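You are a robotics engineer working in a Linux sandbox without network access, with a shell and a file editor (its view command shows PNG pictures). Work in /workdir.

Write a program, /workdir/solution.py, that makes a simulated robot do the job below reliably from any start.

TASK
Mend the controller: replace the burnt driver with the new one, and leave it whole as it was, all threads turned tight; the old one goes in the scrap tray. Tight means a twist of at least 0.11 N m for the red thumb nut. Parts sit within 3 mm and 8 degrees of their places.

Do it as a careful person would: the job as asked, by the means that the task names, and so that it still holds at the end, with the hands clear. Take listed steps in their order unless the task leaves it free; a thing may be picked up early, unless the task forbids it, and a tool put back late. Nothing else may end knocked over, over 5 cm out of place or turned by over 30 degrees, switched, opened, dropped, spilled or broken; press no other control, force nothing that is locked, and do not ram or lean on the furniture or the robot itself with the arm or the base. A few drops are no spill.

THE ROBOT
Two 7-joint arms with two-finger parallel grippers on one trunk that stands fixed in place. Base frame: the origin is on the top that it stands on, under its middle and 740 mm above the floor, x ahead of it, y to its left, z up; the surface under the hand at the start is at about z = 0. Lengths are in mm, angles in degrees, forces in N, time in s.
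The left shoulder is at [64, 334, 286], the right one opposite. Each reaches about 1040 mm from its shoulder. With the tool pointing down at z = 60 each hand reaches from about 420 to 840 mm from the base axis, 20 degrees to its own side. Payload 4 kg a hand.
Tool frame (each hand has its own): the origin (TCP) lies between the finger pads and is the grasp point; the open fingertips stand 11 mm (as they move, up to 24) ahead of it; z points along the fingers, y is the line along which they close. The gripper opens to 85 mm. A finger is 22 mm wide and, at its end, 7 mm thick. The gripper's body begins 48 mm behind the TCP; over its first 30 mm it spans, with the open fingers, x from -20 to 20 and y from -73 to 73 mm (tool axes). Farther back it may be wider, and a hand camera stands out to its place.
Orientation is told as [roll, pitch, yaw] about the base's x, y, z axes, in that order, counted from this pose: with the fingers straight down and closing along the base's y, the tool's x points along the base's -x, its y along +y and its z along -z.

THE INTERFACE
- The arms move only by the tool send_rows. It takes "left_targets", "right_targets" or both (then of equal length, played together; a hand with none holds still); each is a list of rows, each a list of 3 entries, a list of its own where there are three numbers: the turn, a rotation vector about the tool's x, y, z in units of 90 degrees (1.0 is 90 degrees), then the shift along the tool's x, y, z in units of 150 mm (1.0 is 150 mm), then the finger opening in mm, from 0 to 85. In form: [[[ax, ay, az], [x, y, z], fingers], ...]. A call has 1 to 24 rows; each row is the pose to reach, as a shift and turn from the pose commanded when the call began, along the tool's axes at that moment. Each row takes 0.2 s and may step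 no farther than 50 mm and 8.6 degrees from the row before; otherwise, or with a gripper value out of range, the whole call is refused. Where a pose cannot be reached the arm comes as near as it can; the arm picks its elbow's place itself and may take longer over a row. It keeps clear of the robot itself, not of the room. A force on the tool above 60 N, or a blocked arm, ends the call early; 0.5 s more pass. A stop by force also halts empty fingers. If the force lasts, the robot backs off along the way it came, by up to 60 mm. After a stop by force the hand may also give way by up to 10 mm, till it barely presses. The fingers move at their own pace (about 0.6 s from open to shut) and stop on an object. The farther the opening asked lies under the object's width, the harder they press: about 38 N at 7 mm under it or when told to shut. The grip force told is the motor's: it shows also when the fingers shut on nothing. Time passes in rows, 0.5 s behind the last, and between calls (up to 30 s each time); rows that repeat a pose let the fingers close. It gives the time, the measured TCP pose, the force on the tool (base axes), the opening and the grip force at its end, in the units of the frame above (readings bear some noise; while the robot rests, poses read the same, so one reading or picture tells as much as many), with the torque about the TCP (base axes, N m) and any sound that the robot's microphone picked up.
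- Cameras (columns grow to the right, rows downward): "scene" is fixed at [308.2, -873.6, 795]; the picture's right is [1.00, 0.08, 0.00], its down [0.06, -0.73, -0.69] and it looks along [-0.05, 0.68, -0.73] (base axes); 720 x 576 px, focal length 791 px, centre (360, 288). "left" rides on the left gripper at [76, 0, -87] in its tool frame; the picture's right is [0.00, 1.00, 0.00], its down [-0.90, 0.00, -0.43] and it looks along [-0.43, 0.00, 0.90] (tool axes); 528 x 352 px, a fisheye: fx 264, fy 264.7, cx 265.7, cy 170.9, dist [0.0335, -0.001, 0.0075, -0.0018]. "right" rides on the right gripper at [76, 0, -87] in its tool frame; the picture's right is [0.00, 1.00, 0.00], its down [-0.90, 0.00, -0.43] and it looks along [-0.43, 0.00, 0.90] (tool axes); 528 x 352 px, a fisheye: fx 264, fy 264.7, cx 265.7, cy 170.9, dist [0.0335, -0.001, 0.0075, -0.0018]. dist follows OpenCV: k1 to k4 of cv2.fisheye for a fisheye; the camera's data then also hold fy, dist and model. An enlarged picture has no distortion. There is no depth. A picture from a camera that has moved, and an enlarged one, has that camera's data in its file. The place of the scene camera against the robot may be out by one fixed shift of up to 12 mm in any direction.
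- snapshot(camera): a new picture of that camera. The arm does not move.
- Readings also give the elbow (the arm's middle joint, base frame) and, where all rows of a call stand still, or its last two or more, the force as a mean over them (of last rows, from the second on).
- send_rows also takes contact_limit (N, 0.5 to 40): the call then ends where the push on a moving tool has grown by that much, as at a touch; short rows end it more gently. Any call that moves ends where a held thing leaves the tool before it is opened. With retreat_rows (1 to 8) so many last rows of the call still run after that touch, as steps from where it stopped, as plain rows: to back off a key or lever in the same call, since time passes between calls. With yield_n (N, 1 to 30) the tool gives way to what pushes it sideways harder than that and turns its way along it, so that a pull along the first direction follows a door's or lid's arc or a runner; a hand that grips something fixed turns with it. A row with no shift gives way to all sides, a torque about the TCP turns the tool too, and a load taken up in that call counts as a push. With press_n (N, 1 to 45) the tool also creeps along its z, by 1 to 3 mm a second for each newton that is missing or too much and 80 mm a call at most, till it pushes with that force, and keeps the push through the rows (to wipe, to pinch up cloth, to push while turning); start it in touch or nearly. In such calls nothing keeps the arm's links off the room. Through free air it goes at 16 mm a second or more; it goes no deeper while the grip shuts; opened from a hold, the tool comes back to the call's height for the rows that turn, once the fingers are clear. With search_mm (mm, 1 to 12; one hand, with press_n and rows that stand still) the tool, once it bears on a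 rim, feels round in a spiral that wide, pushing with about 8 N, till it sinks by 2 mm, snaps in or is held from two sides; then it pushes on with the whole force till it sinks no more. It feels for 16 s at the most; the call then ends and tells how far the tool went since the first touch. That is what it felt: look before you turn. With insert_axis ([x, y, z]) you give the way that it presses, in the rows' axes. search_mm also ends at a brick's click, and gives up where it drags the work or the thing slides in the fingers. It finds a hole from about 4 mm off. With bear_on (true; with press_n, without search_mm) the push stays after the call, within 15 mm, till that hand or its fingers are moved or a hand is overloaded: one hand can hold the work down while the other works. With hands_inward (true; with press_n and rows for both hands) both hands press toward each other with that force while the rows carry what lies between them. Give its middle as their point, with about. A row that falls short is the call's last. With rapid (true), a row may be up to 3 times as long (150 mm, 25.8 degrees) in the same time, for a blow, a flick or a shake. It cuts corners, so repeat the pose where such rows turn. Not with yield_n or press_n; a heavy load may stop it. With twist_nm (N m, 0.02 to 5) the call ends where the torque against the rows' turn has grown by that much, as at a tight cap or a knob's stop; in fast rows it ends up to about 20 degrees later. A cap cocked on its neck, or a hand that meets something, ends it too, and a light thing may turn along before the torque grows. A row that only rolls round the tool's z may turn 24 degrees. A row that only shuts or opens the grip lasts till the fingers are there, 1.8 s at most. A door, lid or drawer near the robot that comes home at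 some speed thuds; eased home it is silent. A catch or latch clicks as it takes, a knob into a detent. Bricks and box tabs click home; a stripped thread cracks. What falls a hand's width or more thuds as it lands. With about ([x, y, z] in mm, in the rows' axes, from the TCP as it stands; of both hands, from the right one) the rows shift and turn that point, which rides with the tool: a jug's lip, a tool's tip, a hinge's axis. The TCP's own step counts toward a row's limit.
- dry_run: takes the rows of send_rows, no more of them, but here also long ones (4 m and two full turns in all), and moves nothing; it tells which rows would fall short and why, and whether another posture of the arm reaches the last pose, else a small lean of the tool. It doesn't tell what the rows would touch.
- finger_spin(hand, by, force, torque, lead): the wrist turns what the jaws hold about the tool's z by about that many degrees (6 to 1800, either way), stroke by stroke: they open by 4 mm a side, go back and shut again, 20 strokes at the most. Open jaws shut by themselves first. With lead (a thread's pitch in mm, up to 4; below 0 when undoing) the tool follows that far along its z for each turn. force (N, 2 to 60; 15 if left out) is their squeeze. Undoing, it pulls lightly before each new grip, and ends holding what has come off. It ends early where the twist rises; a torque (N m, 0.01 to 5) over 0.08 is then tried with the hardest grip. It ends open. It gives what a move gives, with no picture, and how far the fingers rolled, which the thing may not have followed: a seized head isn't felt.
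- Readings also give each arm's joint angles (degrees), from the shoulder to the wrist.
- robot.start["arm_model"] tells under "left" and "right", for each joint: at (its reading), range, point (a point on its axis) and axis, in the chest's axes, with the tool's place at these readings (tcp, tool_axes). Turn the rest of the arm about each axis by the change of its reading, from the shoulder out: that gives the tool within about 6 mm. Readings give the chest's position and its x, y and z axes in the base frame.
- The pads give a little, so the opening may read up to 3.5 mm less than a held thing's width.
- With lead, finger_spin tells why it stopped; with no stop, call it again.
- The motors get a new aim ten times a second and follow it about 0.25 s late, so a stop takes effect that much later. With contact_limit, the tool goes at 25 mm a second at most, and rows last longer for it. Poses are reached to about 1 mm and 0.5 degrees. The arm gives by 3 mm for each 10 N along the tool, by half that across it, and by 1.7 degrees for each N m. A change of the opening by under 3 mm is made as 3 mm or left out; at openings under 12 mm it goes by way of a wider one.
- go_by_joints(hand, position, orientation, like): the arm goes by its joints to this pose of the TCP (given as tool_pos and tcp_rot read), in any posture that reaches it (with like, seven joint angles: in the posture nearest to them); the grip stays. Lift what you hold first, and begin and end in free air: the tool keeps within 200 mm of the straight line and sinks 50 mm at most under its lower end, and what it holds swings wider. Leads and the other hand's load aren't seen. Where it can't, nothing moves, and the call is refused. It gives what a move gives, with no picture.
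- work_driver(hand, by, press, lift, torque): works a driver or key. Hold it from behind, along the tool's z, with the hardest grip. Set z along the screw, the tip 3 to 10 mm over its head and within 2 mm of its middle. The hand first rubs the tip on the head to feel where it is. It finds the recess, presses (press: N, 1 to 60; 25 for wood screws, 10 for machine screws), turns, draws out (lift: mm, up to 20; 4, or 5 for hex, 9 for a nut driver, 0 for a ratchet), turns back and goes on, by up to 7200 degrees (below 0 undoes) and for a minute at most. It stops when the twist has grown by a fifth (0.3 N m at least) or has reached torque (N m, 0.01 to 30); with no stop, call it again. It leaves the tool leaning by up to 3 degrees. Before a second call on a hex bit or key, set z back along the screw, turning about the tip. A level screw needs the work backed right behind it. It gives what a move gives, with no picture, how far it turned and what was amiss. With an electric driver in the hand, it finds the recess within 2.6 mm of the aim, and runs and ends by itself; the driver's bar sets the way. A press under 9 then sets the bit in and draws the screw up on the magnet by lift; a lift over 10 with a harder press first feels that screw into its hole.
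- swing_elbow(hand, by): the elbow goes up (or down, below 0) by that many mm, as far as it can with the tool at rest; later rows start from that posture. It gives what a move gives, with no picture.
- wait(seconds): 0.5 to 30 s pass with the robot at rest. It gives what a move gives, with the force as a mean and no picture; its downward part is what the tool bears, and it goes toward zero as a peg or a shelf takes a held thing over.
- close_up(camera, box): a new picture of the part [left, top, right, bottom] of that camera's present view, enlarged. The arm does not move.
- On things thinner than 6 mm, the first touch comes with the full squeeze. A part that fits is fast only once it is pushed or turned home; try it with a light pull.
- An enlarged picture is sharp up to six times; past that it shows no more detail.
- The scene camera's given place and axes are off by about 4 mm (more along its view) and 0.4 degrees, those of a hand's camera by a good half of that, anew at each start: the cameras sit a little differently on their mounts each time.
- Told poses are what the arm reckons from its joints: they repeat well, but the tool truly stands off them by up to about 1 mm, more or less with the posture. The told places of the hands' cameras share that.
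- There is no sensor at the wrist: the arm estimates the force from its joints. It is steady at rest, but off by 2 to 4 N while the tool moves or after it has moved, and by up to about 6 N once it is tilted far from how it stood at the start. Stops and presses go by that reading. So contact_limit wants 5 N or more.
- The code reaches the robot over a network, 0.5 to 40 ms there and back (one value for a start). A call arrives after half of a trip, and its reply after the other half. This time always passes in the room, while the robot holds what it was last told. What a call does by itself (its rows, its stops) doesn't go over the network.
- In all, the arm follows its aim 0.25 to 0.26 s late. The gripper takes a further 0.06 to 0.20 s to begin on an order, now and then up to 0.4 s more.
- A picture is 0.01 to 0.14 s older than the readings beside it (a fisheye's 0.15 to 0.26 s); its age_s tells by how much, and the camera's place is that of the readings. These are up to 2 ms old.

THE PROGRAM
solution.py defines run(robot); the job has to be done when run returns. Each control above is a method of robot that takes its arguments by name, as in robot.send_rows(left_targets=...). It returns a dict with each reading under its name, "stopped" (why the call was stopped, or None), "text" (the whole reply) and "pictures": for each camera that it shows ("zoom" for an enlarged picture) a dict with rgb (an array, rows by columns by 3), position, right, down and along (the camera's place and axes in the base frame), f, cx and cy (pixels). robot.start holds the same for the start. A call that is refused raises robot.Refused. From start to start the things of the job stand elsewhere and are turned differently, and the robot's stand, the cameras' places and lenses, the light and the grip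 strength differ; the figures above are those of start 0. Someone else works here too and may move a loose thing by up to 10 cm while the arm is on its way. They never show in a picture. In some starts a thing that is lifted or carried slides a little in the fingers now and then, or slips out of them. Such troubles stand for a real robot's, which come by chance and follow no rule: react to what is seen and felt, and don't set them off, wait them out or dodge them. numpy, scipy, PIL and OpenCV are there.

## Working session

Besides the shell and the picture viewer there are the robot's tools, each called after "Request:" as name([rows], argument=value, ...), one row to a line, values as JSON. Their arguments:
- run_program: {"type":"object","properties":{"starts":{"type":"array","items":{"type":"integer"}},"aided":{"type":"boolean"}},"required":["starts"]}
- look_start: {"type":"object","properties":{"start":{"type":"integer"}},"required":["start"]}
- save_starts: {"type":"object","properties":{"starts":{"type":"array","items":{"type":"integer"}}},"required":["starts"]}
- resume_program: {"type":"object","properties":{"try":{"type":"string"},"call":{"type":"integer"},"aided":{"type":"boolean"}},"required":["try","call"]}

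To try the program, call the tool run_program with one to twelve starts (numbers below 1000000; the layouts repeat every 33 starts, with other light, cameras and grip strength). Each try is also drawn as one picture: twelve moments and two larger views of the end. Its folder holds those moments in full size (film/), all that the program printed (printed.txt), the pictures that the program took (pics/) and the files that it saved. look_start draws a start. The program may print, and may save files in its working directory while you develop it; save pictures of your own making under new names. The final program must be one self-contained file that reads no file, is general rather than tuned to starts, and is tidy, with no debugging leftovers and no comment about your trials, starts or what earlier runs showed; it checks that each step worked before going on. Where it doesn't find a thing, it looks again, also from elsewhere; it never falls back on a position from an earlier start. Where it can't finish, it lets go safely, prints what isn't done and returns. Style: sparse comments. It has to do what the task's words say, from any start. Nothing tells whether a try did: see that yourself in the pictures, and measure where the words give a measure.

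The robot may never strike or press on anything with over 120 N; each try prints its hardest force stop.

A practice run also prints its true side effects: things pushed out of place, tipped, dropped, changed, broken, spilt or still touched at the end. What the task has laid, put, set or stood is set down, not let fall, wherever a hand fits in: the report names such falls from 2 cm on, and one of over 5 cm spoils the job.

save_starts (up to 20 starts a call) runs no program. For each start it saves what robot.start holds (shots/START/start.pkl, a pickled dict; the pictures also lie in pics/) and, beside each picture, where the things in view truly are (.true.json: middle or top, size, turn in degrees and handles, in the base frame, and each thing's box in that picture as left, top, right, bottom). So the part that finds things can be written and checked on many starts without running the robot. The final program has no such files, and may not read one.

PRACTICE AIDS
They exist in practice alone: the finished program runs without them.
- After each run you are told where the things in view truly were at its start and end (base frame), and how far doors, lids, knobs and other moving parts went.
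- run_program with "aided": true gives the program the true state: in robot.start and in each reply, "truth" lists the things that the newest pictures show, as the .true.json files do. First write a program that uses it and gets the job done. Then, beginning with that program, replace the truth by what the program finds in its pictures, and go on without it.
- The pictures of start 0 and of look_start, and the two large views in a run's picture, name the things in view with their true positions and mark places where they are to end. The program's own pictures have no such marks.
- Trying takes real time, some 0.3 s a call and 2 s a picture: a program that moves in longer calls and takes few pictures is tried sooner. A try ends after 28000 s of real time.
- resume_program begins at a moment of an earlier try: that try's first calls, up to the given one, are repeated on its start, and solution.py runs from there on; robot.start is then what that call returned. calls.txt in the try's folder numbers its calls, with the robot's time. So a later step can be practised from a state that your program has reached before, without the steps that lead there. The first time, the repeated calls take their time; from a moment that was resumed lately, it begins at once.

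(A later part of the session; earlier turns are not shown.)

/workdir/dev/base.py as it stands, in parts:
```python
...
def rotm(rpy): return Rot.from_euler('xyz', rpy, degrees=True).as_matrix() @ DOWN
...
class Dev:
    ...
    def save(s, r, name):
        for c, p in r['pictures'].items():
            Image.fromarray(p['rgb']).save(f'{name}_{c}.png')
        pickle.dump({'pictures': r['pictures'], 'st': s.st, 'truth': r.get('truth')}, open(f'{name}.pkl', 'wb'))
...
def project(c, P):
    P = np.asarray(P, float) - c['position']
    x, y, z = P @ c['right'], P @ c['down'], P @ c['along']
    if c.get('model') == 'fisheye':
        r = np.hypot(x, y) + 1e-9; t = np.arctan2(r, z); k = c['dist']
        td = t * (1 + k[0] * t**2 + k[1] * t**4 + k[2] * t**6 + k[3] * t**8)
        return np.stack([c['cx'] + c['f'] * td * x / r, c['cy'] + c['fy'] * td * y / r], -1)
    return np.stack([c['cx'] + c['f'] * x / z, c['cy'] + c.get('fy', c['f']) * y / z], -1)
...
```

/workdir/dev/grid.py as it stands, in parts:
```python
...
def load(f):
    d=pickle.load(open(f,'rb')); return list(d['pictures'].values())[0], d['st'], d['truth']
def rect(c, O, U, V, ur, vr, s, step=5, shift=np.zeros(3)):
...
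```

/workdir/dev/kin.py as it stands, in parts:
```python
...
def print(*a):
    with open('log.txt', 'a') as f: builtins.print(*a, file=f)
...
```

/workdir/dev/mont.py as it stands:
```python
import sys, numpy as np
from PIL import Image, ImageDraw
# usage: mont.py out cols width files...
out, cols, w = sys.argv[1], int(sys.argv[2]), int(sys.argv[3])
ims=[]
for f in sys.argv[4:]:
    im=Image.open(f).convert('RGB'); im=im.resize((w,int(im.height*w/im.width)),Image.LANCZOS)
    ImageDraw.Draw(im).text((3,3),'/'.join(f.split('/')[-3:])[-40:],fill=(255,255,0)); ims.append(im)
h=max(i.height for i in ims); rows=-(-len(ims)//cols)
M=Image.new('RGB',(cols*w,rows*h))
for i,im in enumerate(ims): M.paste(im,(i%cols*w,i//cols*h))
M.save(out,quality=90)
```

View /workdir/start0/pics/000_scene.png

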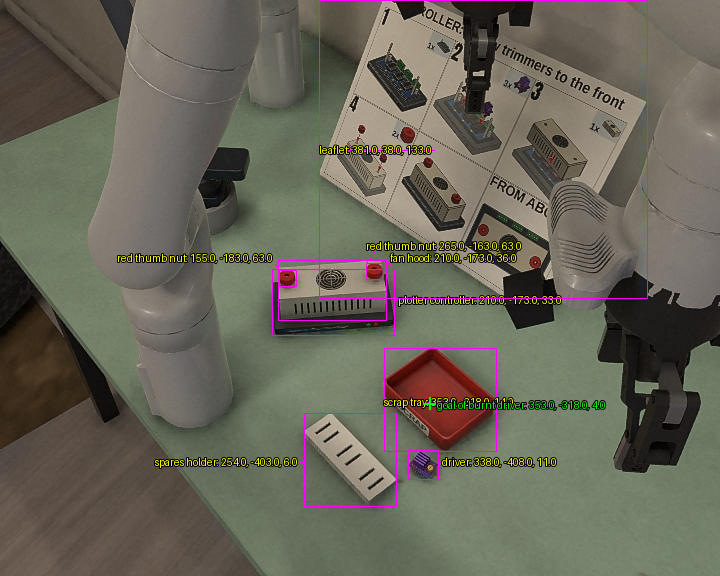

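```bash
cd /workdir && python3 - <<'E'
import json,glob,pickle,numpy as np
for s in range(33):
    fs=glob.glob(f'shots/{s}/pics/*.true.json')
    if not fs: continue
    T={}
    for f in fs:
        j=json.load(open(f)); j=j['things'] if isinstance(j,dict) else j
        for t in j:
            if 'centre' in t: T[t['name']]=t
    f=lambda n:('%4d %4d %4d'%(T[n]['centre'][0],T[n]['centre'][1],T[n]['yaw']) if n in T else '      --      ')
    print('%2d'%s,'C',f('plotter controller'),'|D',f('driver'),'|T',f('scrap tray'),'|L',f('leaflet'),'|H',f('spares holder'))
print(json.load(open('shots/0/pics/000_scene.true.json')))
E
ls shots/0/pics
```

```text
 0 C  210 -173   11 |D  338 -408   57 |T  353 -318  -45 |L  381   38  -41 |H  254 -403  -45
 1 C   90 -158   83 |D    5  143  101 |T  181   57  124 |L       --       |H  155  215   90
 2 C  297  413 -115 |D  250  174 -141 |T  156  125  115 |L  388   79 -130 |H       --      
 3 C  199 -236  -77 |D  276 -358  -27 |T  404 -403  115 |L  371 -123  -46 |H  325 -474  -45
 4 C  132  133 -163 |D  157   38   28 |T  225  -75  -90 |L  472  164  -77 |H       --      
 5 C  325  297  -75 |D  238  149 -130 |T  128  111  -76 |L  468   80 -137 |H       --      
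 7 C  137  -90  101 |D  133   37  151 |T       --       |L       --       |H       --      
 8 C  143  -44  104 |D  225  201  -91 |T       --       |L       --       |H  155  215   90
 9 C  269 -243  -19 |D  189 -385  -34 |T  393 -383 -120 |L  451 -126  -45 |H  325 -474  -45
10 C  184  -52  137 |D   23 -236  -90 |T       --       |L       --       |H  155  115   90
11 C  101 -138  -20 |D  306 -275  -89 |T  366 -371  -54 |L  521  -66  -43 |H  325 -474  -45
12 C  233 -300  -94 |D  375 -263   28 |T  424 -389  -45 |L  447  -87  -56 |H  325 -474  -45
13 C  263  233  -81 |D  150  268 -115 |T  196  -17 -172 |L  494  161  -84 |H   95  -65  -90
14 C  202  142  -19 |D   36   81 -158 |T  240  -26   65 |L  500   22  -98 |H   95 -165  -90
15 C  286 -216  -20 |D  192 -355   64 |T  394 -415  142 |L  539  -71  -45 |H  325 -474  -45
16 C  242 -274  -30 |D  174 -414  158 |T  393 -378    2 |L  467 -110  -53 |H  325 -474  -45
17 C  206 -260  -62 |D  178 -468  110 |T  358 -348  129 |L  390  -29  -30 |H  325 -474  -45
18 C  276 -201  -59 |D  458 -424   -5 |T  192 -351  130 |L  419  -28  -56 |H  325 -474  -45
19 C  201  188 -142 |D  187 -142  -49 |T  230  -28   14 |L  460  -56 -105 |H       --      
21 C  296  407 -124 |D  119  235 -117 |T   83   97   46 |L  383  149 -129 |H       --      
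22 C  151 -181  -62 |D  234 -313   99 |T  322 -267   54 |L  535 -137  -34 |H  325 -474  -45
23 C  180 -202  -86 |D  338 -328 -111 |T  424 -389  -45 |L  328  -31  -52 |H  325 -474  -45
24 C  194 -109  -46 |D  312 -574   58 |T  238 -320 -109 |L  334    7  -46 |H  325 -474  -45
25 C  250  198 -135 |D  254   32  -14 |T   79  130  -33 |L  521   45  -90 |H   95  -65  -90
26 C  175  137  137 |D  228  420  168 |T       --       |L       --       |H  155  315   90
27 C  234  170  -47 |D  140   35  -15 |T  225  -75  -90 |L  481  131  -80 |H   95  -65  -90
28 C  123  -90    2 |D  316 -368 -159 |T  283 -247  -16 |L  378   44  -47 |H  254 -403  -45
29 C  153 -121  -92 |D  432 -516   11 |T  356 -282  -78 |L  440  -73  -47 |H  325 -474  -45
30 C  164  -94  -84 |D  134 -224  126 |T  318 -283  -45 |L  379   12  -46 |H  219 -368  -45
31 C  306  417 -118 |D  259  178  124 |T  148  145   -9 |L  329   28 -126 |H       --      
32 C  114  181  -99 |D  213   14   71 |T  261  175  119 |L  479  181  -82 |H   95  -65  -90
{'time_s': 0.0, 'things': [{'name': 'plotter controller', 'centre': [210.0, -173.0, 33.0], 'size': [156.0, 84.0, 66.0], 'yaw': 11.0, 'tilt': 0, 'foot_top_z': [0.0, 66.0], 'box': [272, 269, 394, 335]}, {'name': 'fan hood', 'centre': [210.0, -173.0, 36.0], 'size': [136.0, 56.0, 40.0], 'yaw': 11.0, 'tilt': 0, 'foot_top_z': [16.0, 56.0], 'box': [278, 260, 386, 320]}, {'name': 'driver', 'centre': [338.0, -408.0, 11.0], 'size': [21.0, 26.0, 22.0], 'yaw': 57.0, 'tilt': 0, 'foot_top_z': [0.0, 22.0], 'box': [408, 450, 438, 479]}, {'name': 'red thumb nut', 'centre': [155.0, -183.0, 63.0], 'size': [21.0, 21.0, 13.0], 'yaw': 11.0, 'tilt': 0, 'foot_top_z': [56.0, 69.0], 'box': [279, 270, 296, 286]}, {'name': 'red thumb nut', 'centre': [265.0, -163.0, 63.0], 'size': [21.0, 21.0, 13.0], 'yaw':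 11.0, 'tilt': 0, 'foot_top_z': [56.0, 69.0], 'box': [366, 263, 383, 279]}, {'name': 'scrap tray', 'top': [353.0, -318.0, 4.0], 'size': [100.0, 74.0], 'yaw': -45.0}, {'name': 'leaflet', 'centre': [381.0, 38.0, 133.0], 'size': [420.0, 193.0, 265.0], 'yaw': -41.0, 'tilt': 0, 'foot_top_z': [0.0, 265.0], 'box': [319, 0, 647, 298]}, {'name': 'scrap tray', 'centre': [353.0, -318.0, 14.0], 'size': [110.0, 85.0, 28.0], 'yaw': -45.0, 'tilt': 0, 'foot_top_z': [0.0, 28.0], 'box': [384, 348, 496, 451]}, {'name': 'spares holder', 'centre': [254.0, -403.0, 6.0], 'size': [116.0, 40.0, 12.0], 'yaw': -45.0, 'tilt': 0, 'foot_top_z': [0.0, 12.0], 'box': [304, 413, 396, 506]}]}
000_left.json
000_left.png
000_left.true.json
000_right.json
000_right.png
000_right.true.json
000_scene.json
000_scene.png
000_scene.true.json
```

```bash
cd /workdir && python3 dev/mont.py pics/all_a.jpg 4 480 $(for s in 0 1 2 3 4 5 7 8 9 10 11 12 13 14 15 16; do echo shots/$s/pics/000_scene.png; done) && python3 dev/mont.py pics/all_b.jpg 4 480 $(for s in 17 18 19 21 22 23 24 25 26 27 28 29 30 31 32; do echo shots/$s/pics/000_scene.png; done)
```

```text
(no output)
```

View /workdir/pics/all_a.jpg

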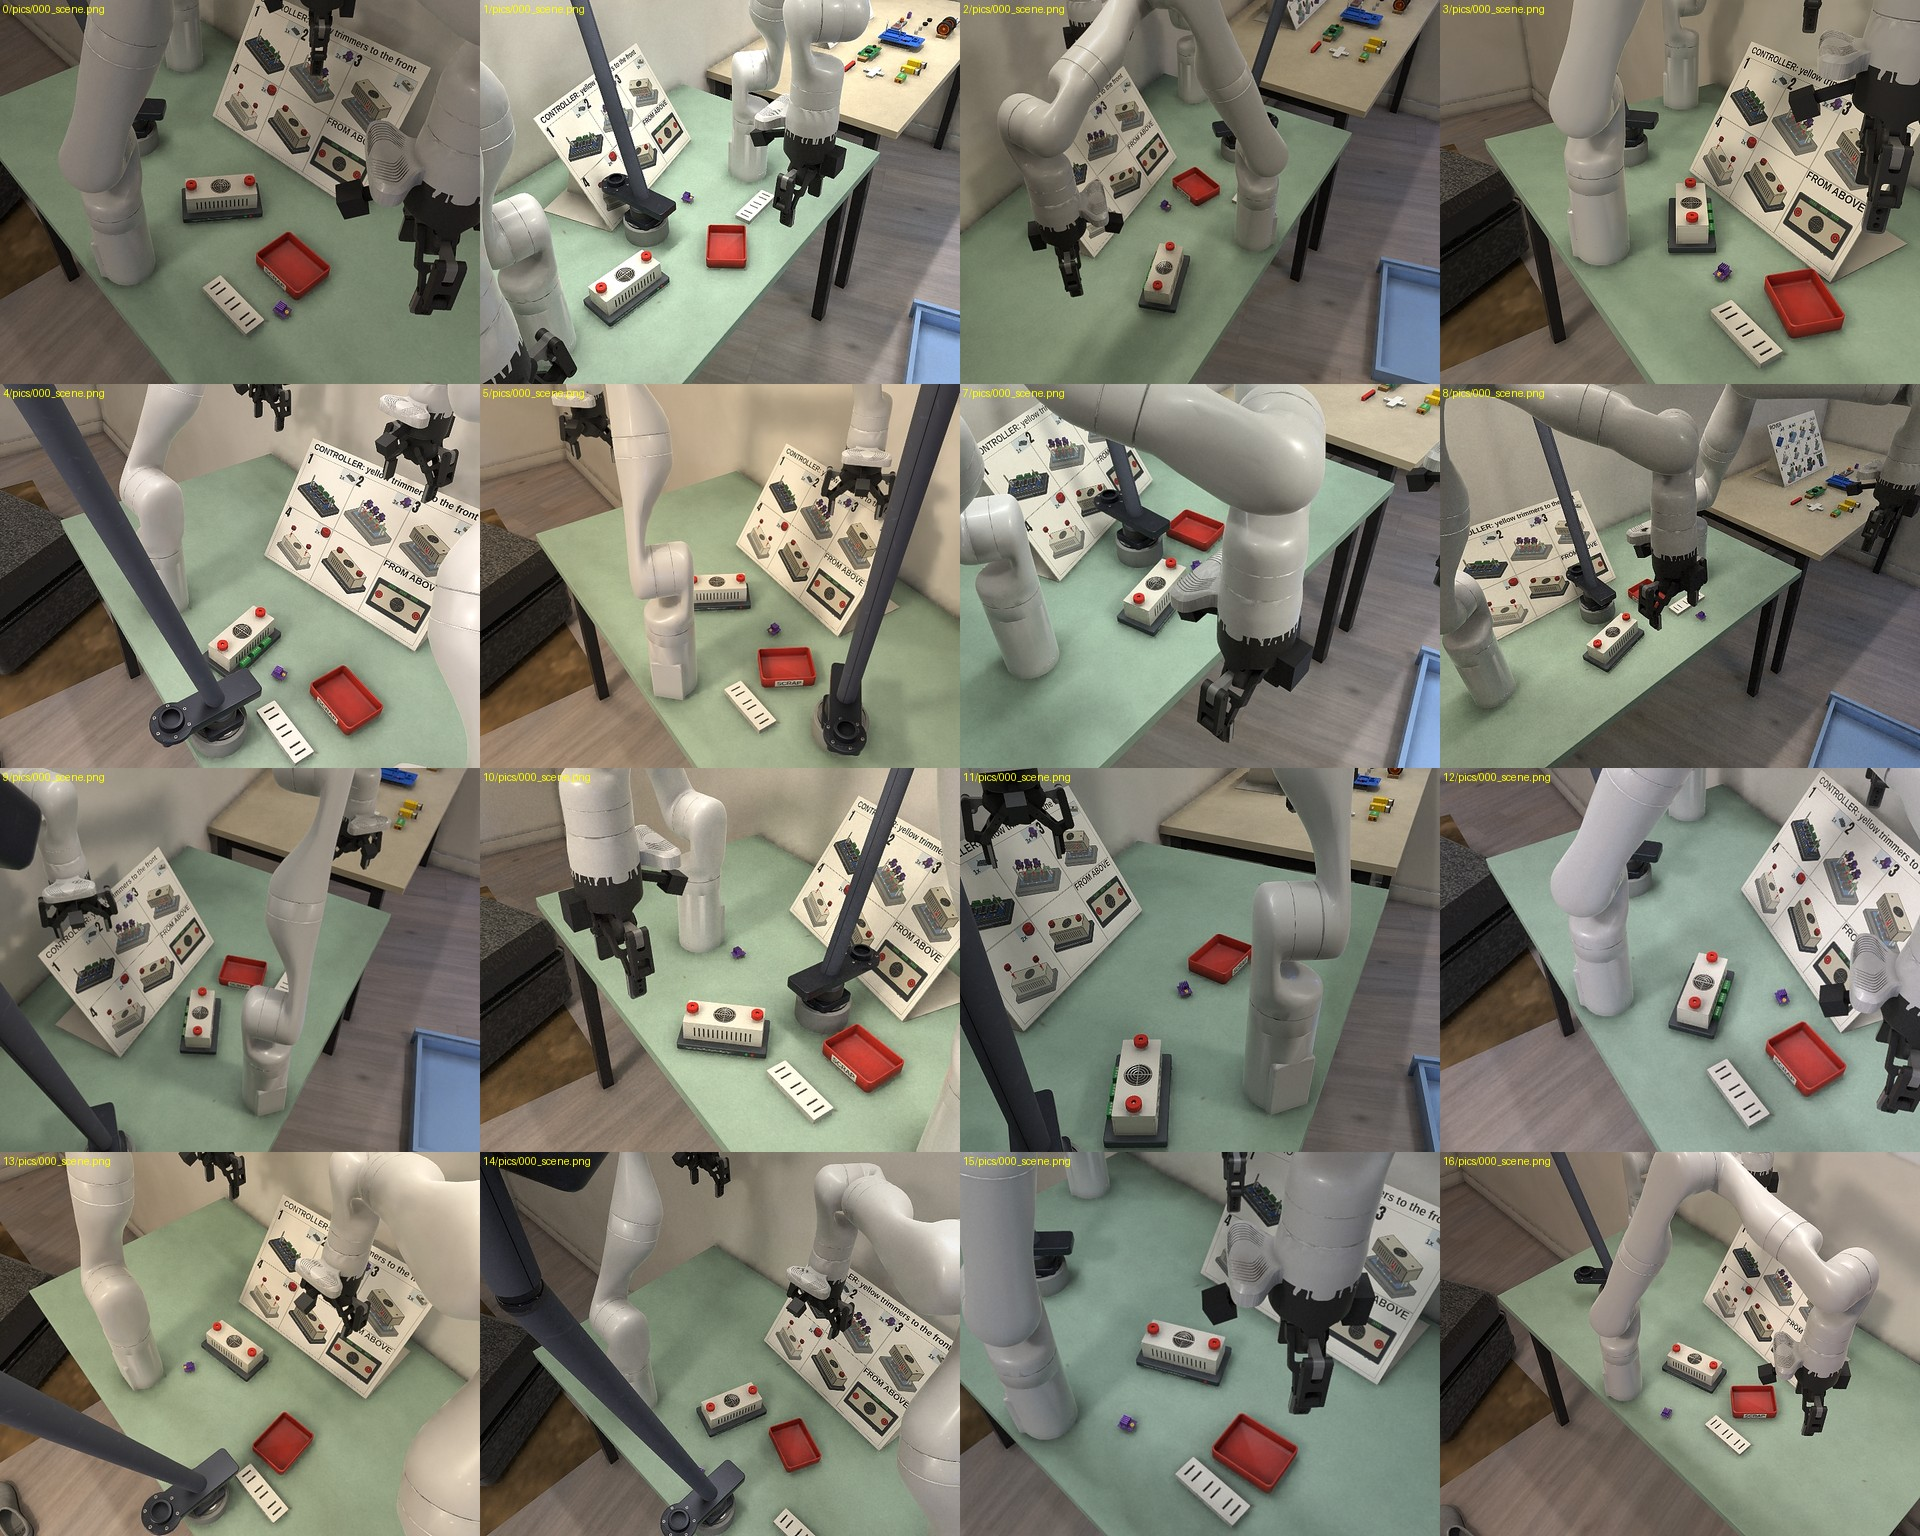

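View /workdir/pics/all_b.jpg

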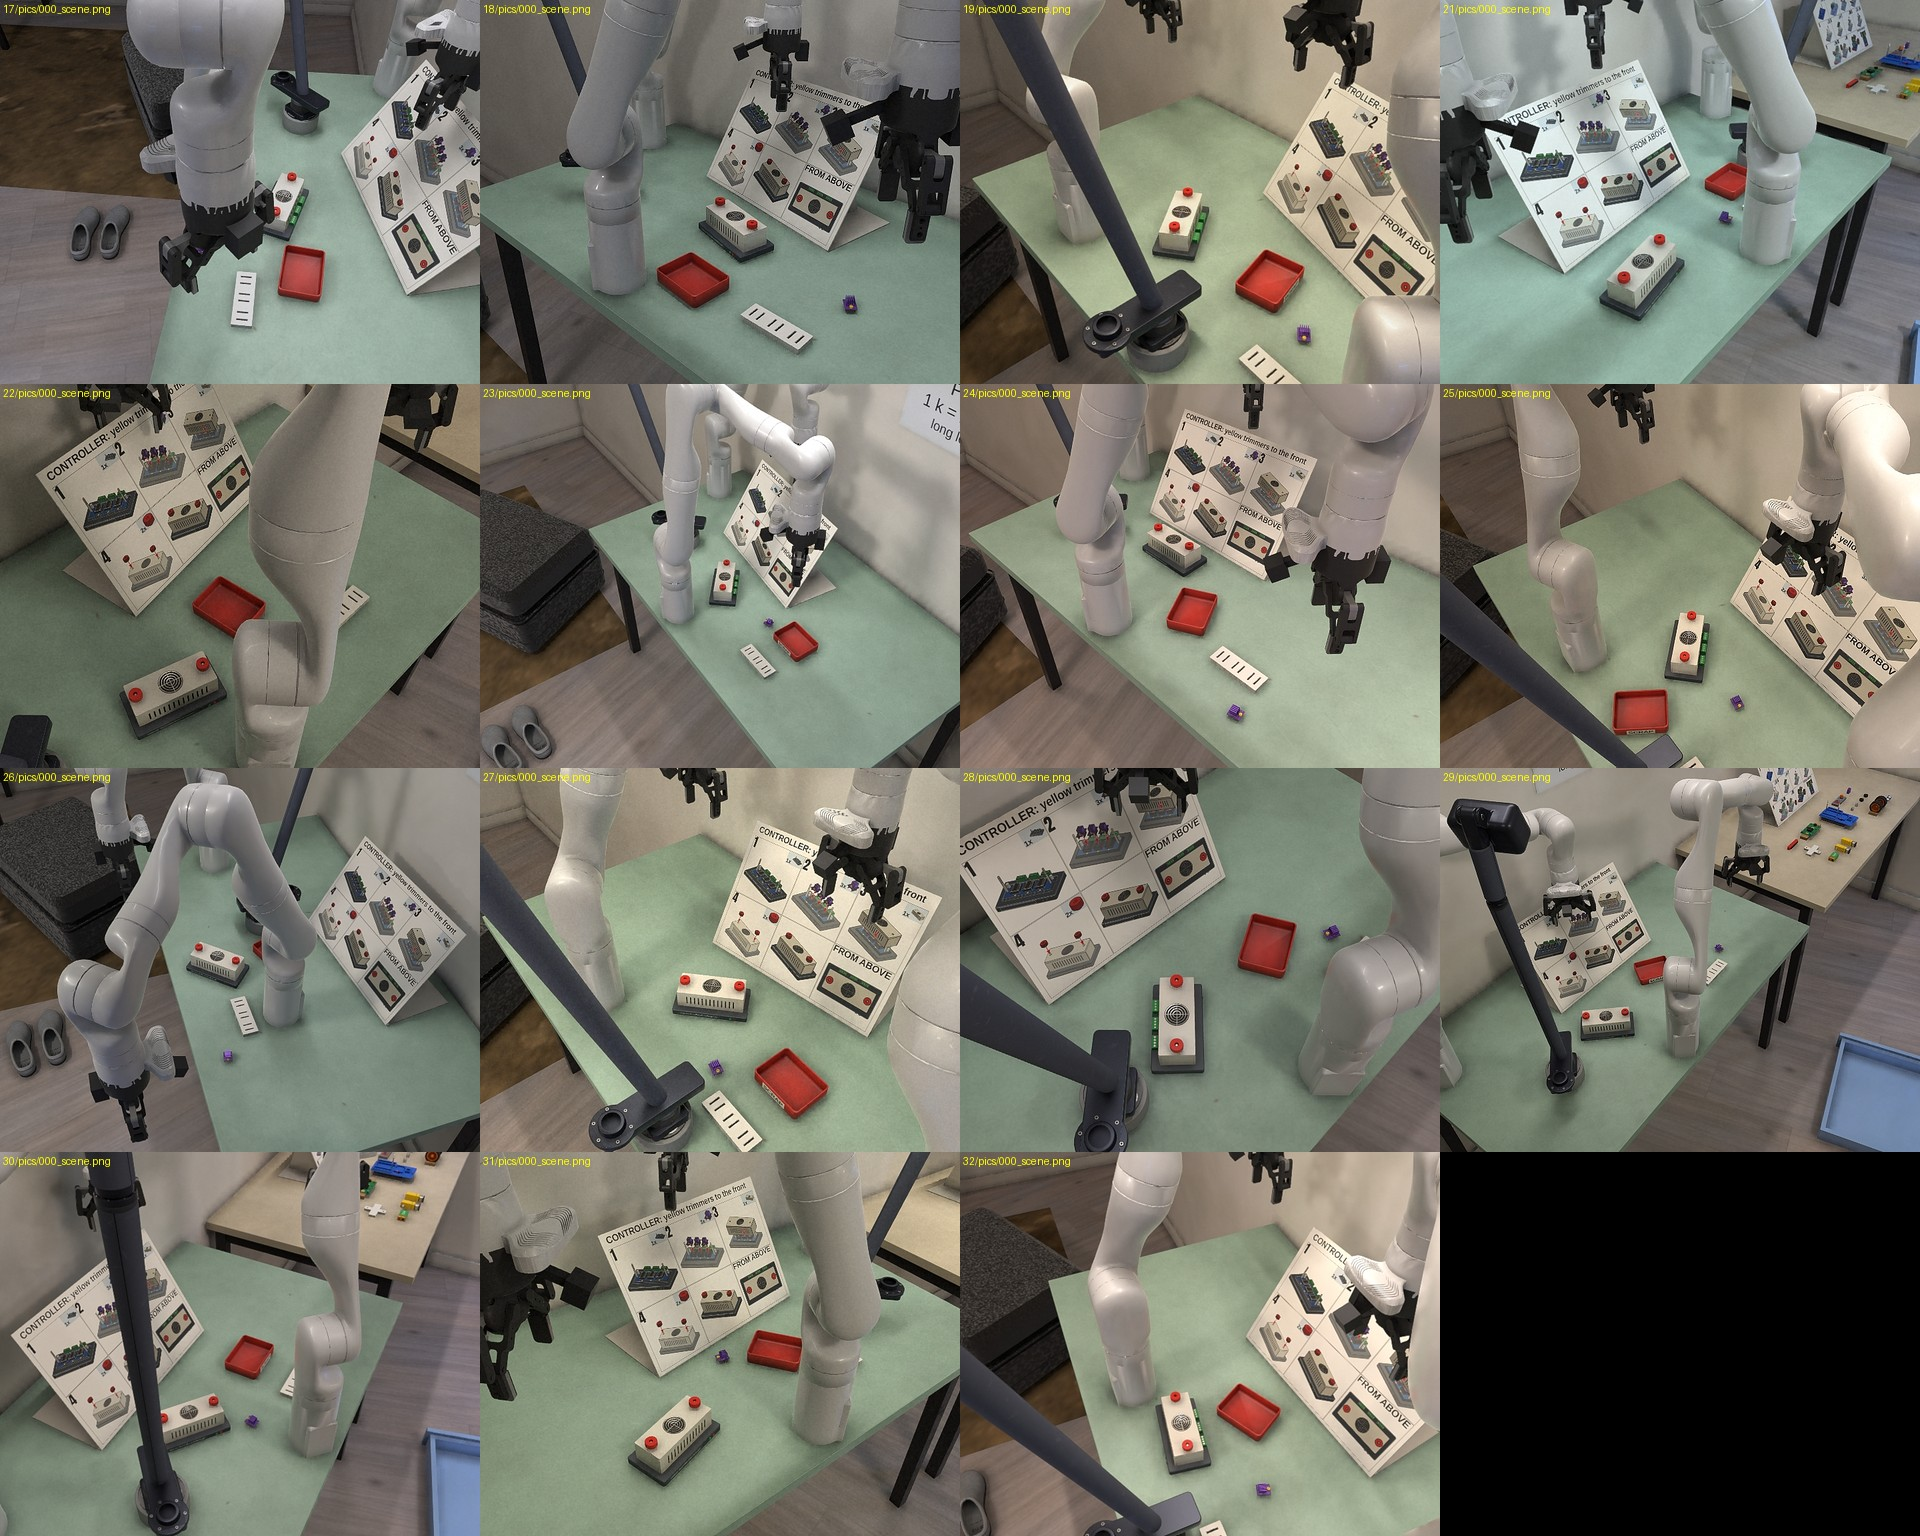

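```bash
cd /workdir && cat > dev/c1.py <<'E'
import sys; sys.path.insert(0,'dev')
from base import *
import json,glob
np.set_printoptions(precision=2,suppress=True,linewidth=200)
def Rz(a): return Rot.from_euler('z', a, degrees=True).as_matrix()
acc={}
cams=[]
for s in range(33):
    if s in (6,20): continue
    st=pickle.load(open(f'shots/{s}/start.pkl','rb')); c=st['pictures']['scene']
    cams.append((s,*np.round(c['position']).astype(int),int(c['f'])))
    T=json.load(open(f'shots/{s}/pics/000_scene.true.json'))['things']
    im=c['rgb'].astype(float)
    def smp(name,t,pts):
        P=np.array(pts,float)@Rz(t['yaw']).T+[t['centre'][0],t['centre'][1],0]; u=project(c,P).astype(int)
        u=u[(u[:,0]>=0)&(u[:,0]<720)&(u[:,1]>=0)&(u[:,1]<576)]
        if len(u): acc.setdefault(name,[]).append(np.median(im[u[:,1],u[:,0]],0))
    for t in T:
        if 'centre' not in t: continue
        if t['name']=='fan hood':
            smp('hood',t,[(x,y,56) for x in (-35,-30,30,35) for y in(-15,-10,10,15)])
            smp('table',t,[(x,y,0) for x in (-130,-60,0,60,130) for y in(-110,110)])
        if t['name']=='scrap tray': smp('tray',t,[(x,y,14) for x in (-20,0,20) for y in(-15,0,15)])
        if t['name']=='driver': smp('driver',t,[(x,y,14) for x in (-5,0,5) for y in(-3,3,8)])
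        if t['name']=='spares holder': smp('holder',t,[(x,y,12) for x in (-30,-10,10,30) for y in(-10,0,10)])
        if t['name']=='leaflet': smp('leaf',t,[(x,-92+z*.53,z) for x in range(-190,190,20) for z in(20,60,120,180)])
for k,v in acc.items():
    v=np.array(v); L=np.log(v+8); a=L[:,1]-(L[:,0]+L[:,2])/2; b=L[:,0]-L[:,2]
    print(k,'g',np.percentile(a,[0,10,50,90,100]),'rb',np.percentile(b,[0,10,50,90,100]),'max',np.percentile(v.max(1),[0,10,50,90,100]))
print([tuple(int(x) for x in c) for c in cams])
E
python3 dev/c1.py; ls runs/009_start25 runs/006_start25 runs/011_start9 | tr '\n' ' '
```

```text
hood g [-0.02  0.    0.02  0.04  0.05] rb [0.02 0.06 0.16 0.22 0.25] max [138.5 178.  211.  240.5 255. ]
table g [-0.06  0.1   0.13  0.14  0.15] rb [-0.11 -0.03  0.06  0.13  0.15] max [101.  126.5 152.  181.  210. ]
driver g [-0.69 -0.58 -0.42  0.02  0.07] rb [-0.42 -0.32 -0.18  0.06  0.12] max [ 54.  71.  94. 132. 178.]
leaf g [-0.    0.    0.02  0.04  0.06] rb [-0.02  0.06  0.16  0.22  0.24] max [116.   140.25 170.25 211.75 228.5 ]
tray g [-0.49 -0.45 -0.43 -0.39 -0.35] rb [0.79 1.   1.15 1.28 1.42] max [122.  143.6 164.  190.6 218. ]
holder g [-0.01 -0.    0.01  0.04  0.06] rb [-0.    0.04  0.1   0.18  0.35] max [ 84.   127.8  199.5  250.75 254.5 ]
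[(0, 308, -874, 795, 791), (1, 648, -618, 832, 791), (2, 394, 1144, 980, 791), (3, 347, -994, 584, 766), (4, -189, -383, 777, 707), (5, -622, 91, 836, 791), (7, 671, -590, 732, 791), (8, 744, -382, 749, 553), (9, -456, -116, 1035, 791), (10, 566, 498, 689, 791), (11, -378, -56, 608, 781), (12, 341, -903, 774, 791), (13, -66, -206, 831, 596), (14, -204, -248, 923, 646), (15, 301, -817, 770, 791), (16, 230, -1173, 1109, 791), (17, 644, -743, 788, 649), (18, 206, -1117, 596, 791), (19, -261, -413, 674, 737), (21, 288, 1009, 610, 688), (22, -210, -295, 785, 774), (23, 401, -1385, 1224, 791), (24, 233, -1036, 734, 692), (25, -123, -277, 890, 691), (26, 399, 1100, 1091, 791), (27, -159, -355, 764, 704), (28, -246, -127, 810, 791), (29, -855, -184, 1246, 791), (30, -545, 25, 930, 791), (31, 147, 952, 703, 743), (32, -27, -253, 833, 682)]
runs/006_start25: calls.txt film film.png hood.pkl hood2.pkl hood2_right.png hood3.pkl hood3_right.png hood_right.png hz_hood.pkl hz_hood_zoom.png hz_n-120.pkl hz_n-120_zoom.png hz_n-60.pkl hz_n-60_zoom.png hz_open.pkl hz_open1.pkl hz_open1_zoom.png hz_open2.pkl hz_open2_zoom.png hz_open_zoom.png n.pkl n_right.png open.pkl open2.pkl open2_right.png open_right.png pics printed.txt solution.py  runs/009_start25: a.pkl a1.pkl a1_zoom.png a2.pkl a2_zoom.png a3.pkl a3_zoom.png a4.pkl a4_zoom.png a5.pkl a5_zoom.png a6.pkl a6_zoom.png a_right.png b.pkl b_right.png calls.txt film film.png log.txt pics printed.txt s.pkl s_right.png s_scene.png solution.py  runs/011_start9: calls.txt f2.pkl f2_zoom.png f_left.pkl f_left_zoom.png f_right.pkl f_right_zoom.png film film.png log.txt mid0.pkl mid0_left.png pics printed.txt sc.pkl sc_scene.png solution.py top.pkl top_left.png 
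```

```bash
cd /workdir && python3 dev/mont.py pics/m.jpg 4 480 runs/009_start25/a[1-6]_zoom.png runs/006_start25/hz_open*zoom.png runs/006_start25/hz_hood_zoom.png runs/011_start9/f_left_zoom.png runs/011_start9/nz*zoom.png shots/0/pics/000_right.png shots/22/pics/000_left.png 2>&1 | tail -1
```

```text
FileNotFoundError: [Errno 2] No such file or directory: 'runs/011_start9/nz*zoom.png'
```

View /workdir/pics/m.jpg

```text
The path /workdir/pics/m.jpg does not exist. Please provide a valid path.
```

```bash
cd /workdir && python3 dev/mont.py pics/m.jpg 4 440 runs/009_start25/a[1-6]_zoom.png runs/006_start25/hz_open*zoom.png runs/006_start25/hz_hood_zoom.png runs/011_start9/f_left_zoom.png $(ls runs/011_start25/nz*zoom.png | head -1) shots/0/pics/000_right.png shots/22/pics/000_left.png runs/006_start25/hood3_right.png runs/011_start9/top_left.png 2>&1 | tail -1
```

```text
(no output)
```

View /workdir/pics/m.jpg

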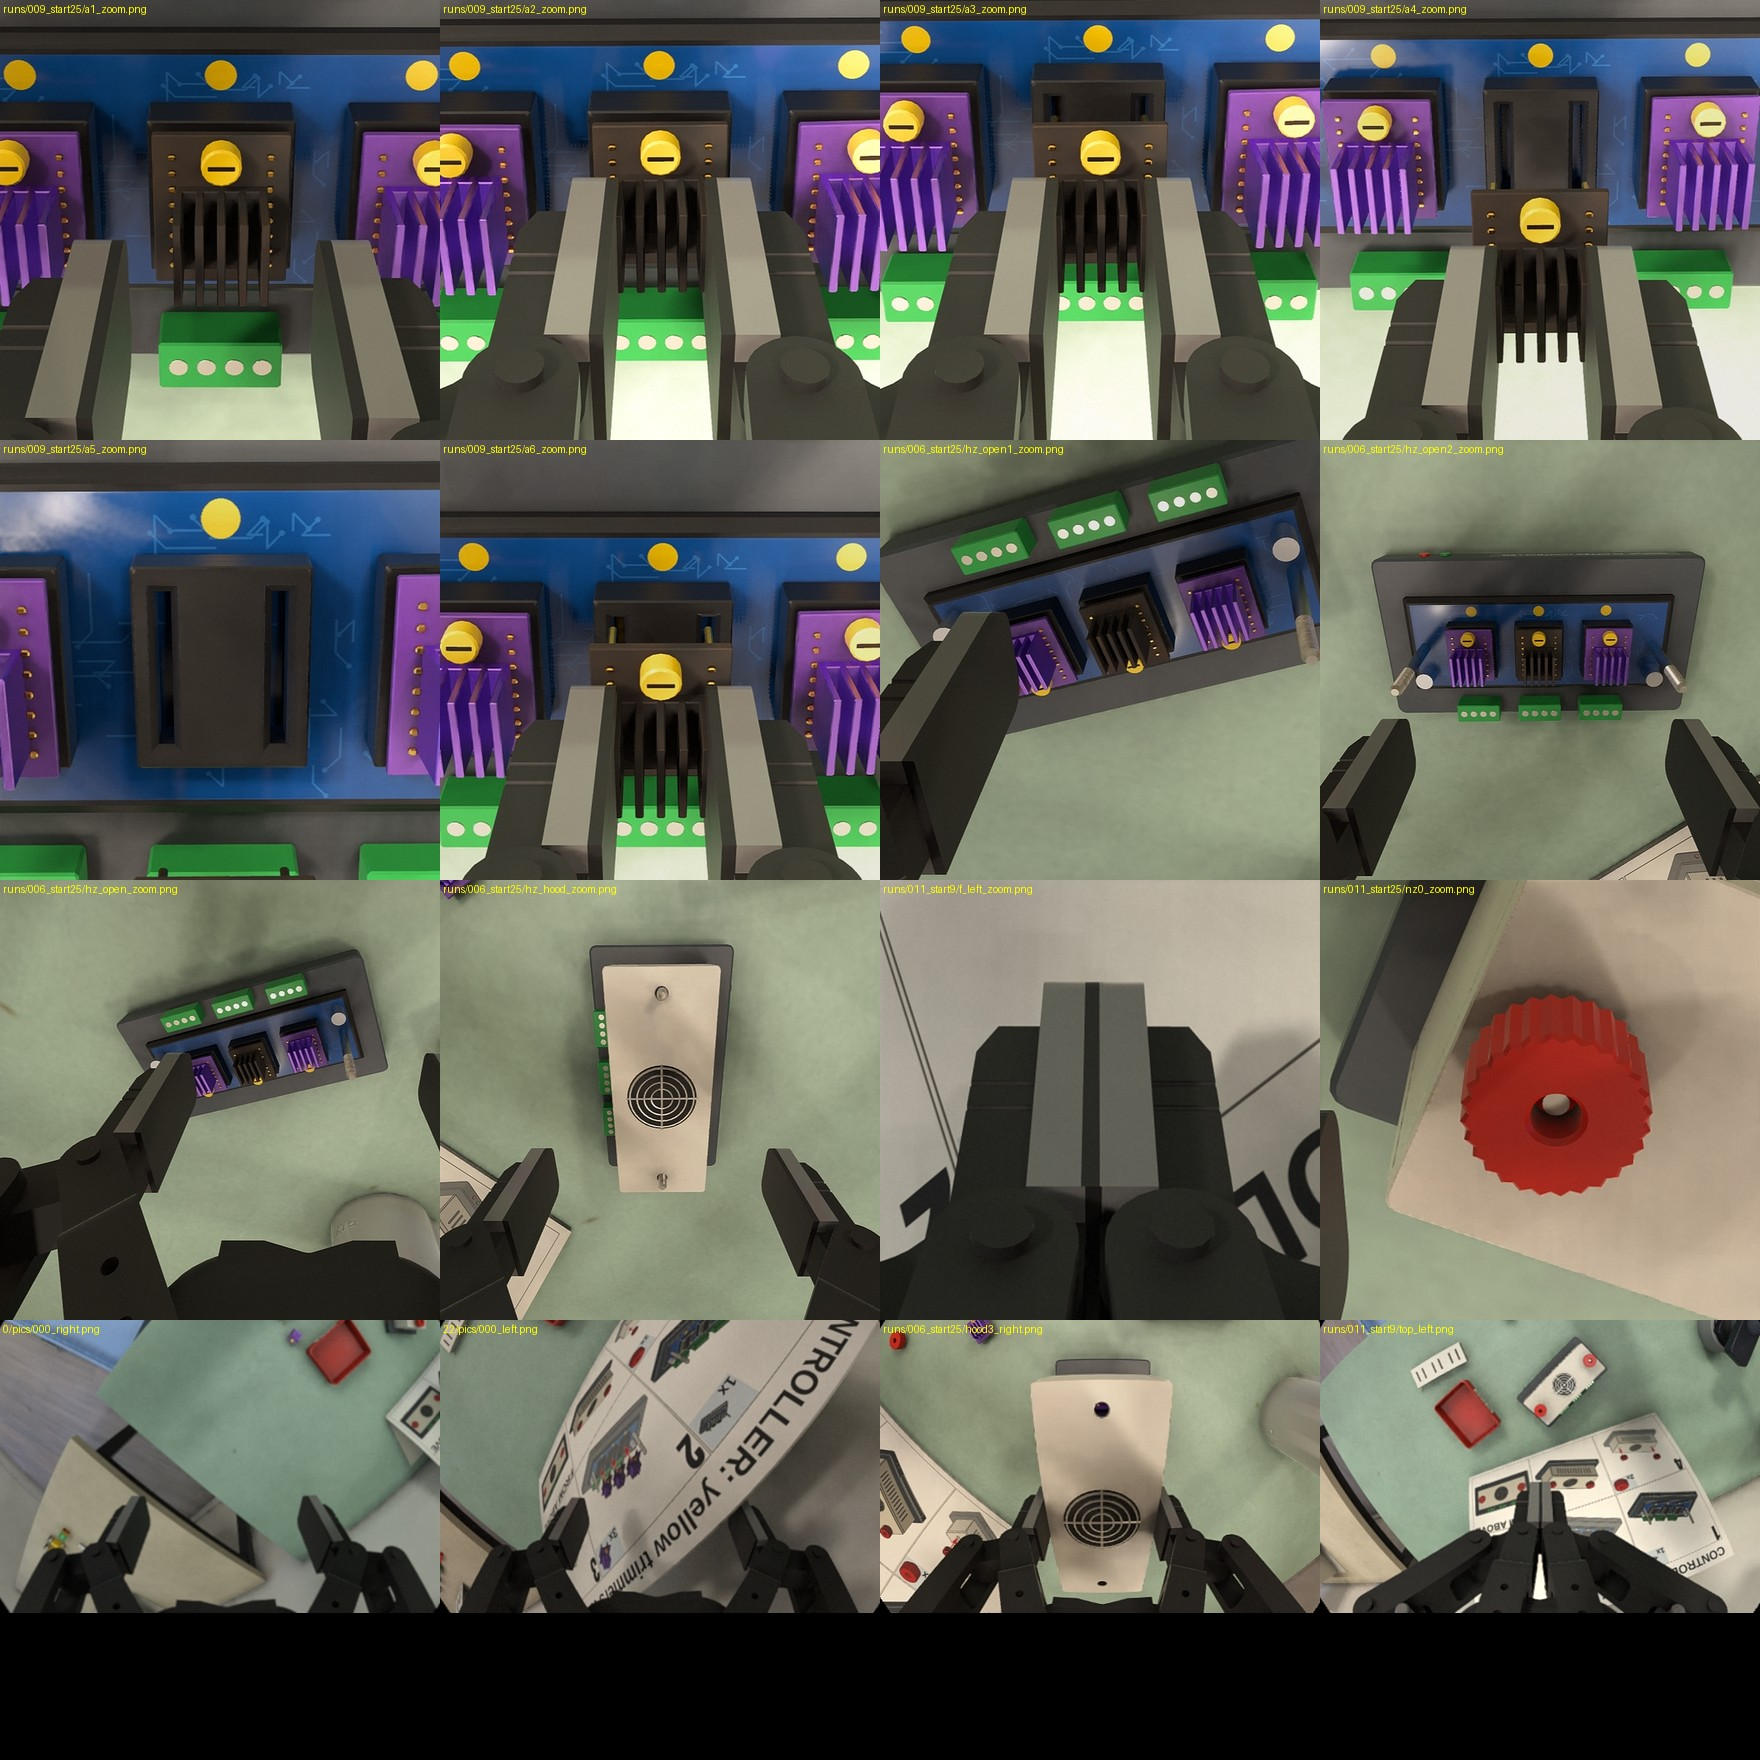

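```bash
cd /workdir && cat > dev/c2.py <<'E'
import sys; sys.path.insert(0,'dev')
from grid import *
import json
def Rz(a): return Rot.from_euler('z', a, degrees=True).as_matrix()
ims=[]
for s in (21,31,24,28):
    st=pickle.load(open(f'shots/{s}/start.pkl','rb')); c=st['pictures']['scene']
    t=[t for t in json.load(open(f'shots/{s}/pics/000_scene.true.json'))['things'] if t['name']=='leaflet'][0]
    R=Rz(t['yaw']); O=np.array([*t['centre'][:2],0])+R@[0,-94,0]
    ims.append(rect(c,O,R@[1,0,0],R@[0,-.53,-1],(-230,230),(-285,20),1.8,step=20))
Image.fromarray(np.vstack([np.hstack(ims[:2]),np.hstack(ims[2:])])).save('pics/m.jpg',quality=90)
E
python3 dev/c2.py
```

```text
(no output)
```

View /workdir/pics/m.jpg

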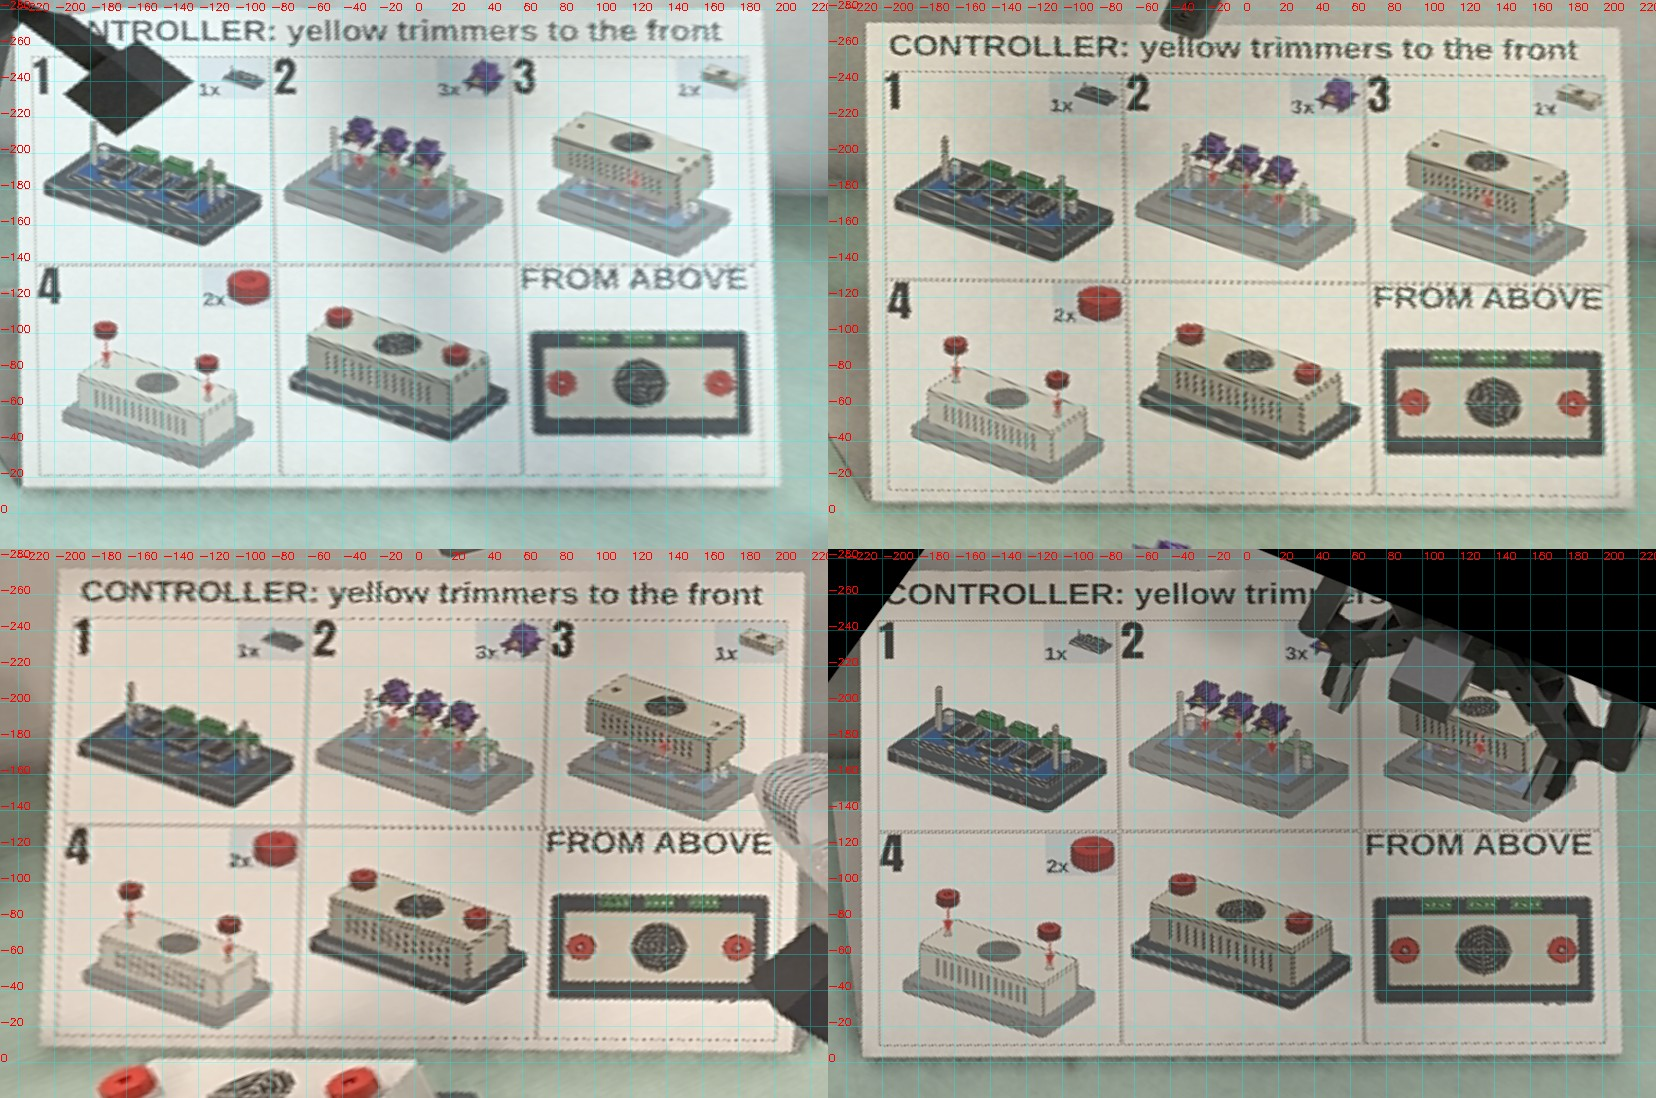

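```bash
cd /workdir && cat > dev/c3.py <<'E'
import sys,glob; sys.path.insert(0,'dev')
from grid import *
np.set_printoptions(precision=4,suppress=True,linewidth=200)
for f in sorted(glob.glob('runs/011_start25/*.pkl')):
    c,st,tr=load(f)
    h=min(('left','right'),key=lambda h:np.linalg.norm(np.array(st[h+'_tool_pos'])-c['position']))
    if 'sc' in f: continue
    R=rotm(st[h+'_tcp_rot']); p=np.array(st[h+'_tool_pos'])
    print(f[17:],h,np.round(R.T@(c['position']-p),2),R.T@c['along'],R.T@c['right'],round(c['f'],1),c['cx'],c['cy'],st[h+'_tcp_rot'])
print(c.keys())
E
python3 dev/c3.py; grep close_up runs/011_start25/calls.txt | cut -c1-120; python3 -c "
import pickle;s=pickle.load(open('/workdir/shots/0/start.pkl','rb'));print(s['arm_model']['left']['point'])"
```

```text
f2.pkl right [ 76.12   1.75 -86.23] [-0.4313 -0.0053  0.9022] [-0.0077  1.0001  0.0022] 1320.1 262.2 4.8 [0.1, 0.2, 158.4]
f_left.pkl left [ 75.3  -0.2 -86.4] [-0.4309  0.0027  0.9024] [ 0.0014  1.     -0.0023] 1320.1 262.2 4.8 [0.0, 0.0, 0.0]
f_right.pkl right [ 75.75  -1.37 -86.27] [-0.4314  0.0018  0.9021] [ 0.001   1.     -0.0016] 1320.1 262.2 4.8 [0.0, 0.1, 0.1]
mid0.pkl right [ 75.93   1.25 -86.  ] [-0.4313 -0.0002  0.9023] [0.0013 1.     0.0008] 264.0 265.7 170.9 [0.0, -0.3, 157.9]
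mid1.pkl right [ 74.52   0.26 -86.07] [-0.4285 -0.0004  0.9036] [0.001  1.0001 0.0009] 264.0 265.7 170.9 [-0.1, 0.1, -111.8]
mid2.pkl right [ 75.43  -1.17 -86.63] [-0.43    0.0016  0.9029] [ 0.0014  1.0001 -0.0012] 264.0 265.7 170.9 [-0.1, -0.1, -21.7]
midz0.pkl right [ 76.01   1.44 -85.6 ] [-0.4313  0.0001  0.9023] [0.0012 1.     0.0004] 415.1 137.3 278.0 [0.0, -0.3, 157.9]
midz1.pkl right [ 74.52   0.26 -86.07] [-0.4282 -0.0004  0.9037] [0.0009 1.0001 0.0009] 435.7 318.2 204.2 [-0.1, 0.1, -111.8]
n0.pkl right [ 75.67   1.16 -86.19] [-0.4299  0.0001  0.9029] [0.0024 1.     0.001 ] 264.0 265.7 170.9 [0.4, 0.0, 158.3]
n1.pkl right [ 74.7   0.1 -86.6] [-0.4288 -0.0004  0.9034] [0.0018 1.     0.0013] 264.0 265.7 170.9 [0.3, 0.0, -112.2]
nz0.pkl right [ 75.76   1.13 -86.29] [-0.4299 -0.0001  0.9028] [0.0022 1.     0.0011] 1539.3 292.6 118.1 [0.4, 0.0, 158.3]
nz1.pkl right [ 74.8    0.07 -87.  ] [-0.4285 -0.0007  0.9035] [0.0018 1.     0.0017] 1539.3 280.2 130.2 [0.3, 0.0, -112.2]
top.pkl right [ 76.27   1.05 -86.33] [-0.4311 -0.0014  0.9023] [0.0011 1.     0.002 ] 264.0 265.7 170.9 [0.1, 0.2, 158.4]
top1.pkl right [ 74.57   0.25 -86.23] [-0.4294  0.0009  0.9032] [ 0.0018  1.     -0.0002] 264.0 265.7 170.9 [0.2, -0.1, -111.8]
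top2.pkl right [ 75.29  -1.04 -86.23] [-0.4294  0.002   0.9032] [ 0.0018  1.0001 -0.0015] 264.0 265.7 170.9 [0.1, -0.1, -22.2]
dict_keys(['position', 'right', 'down', 'along', 'f', 'cx', 'cy', 'fy', 'dist', 'model', 'age_s', 'rgb'])
2 1.4 s close_up
4 2.9 s close_up
10 17.5 s close_up
13 19.3 s close_up
21 24.8 s close_up
27 33.9 s close_up
35 39.4 s close_up
[[60.0, 330.0, -128.3], [63.6, 334.0, 0.0], [137.0, 277.4, 189.0], [201.1, 212.1, 378.5], [314.6, 47.2, 320.0], [374.7, -34.7, 290.0], [374.3, -35.0, 122.5]]
```

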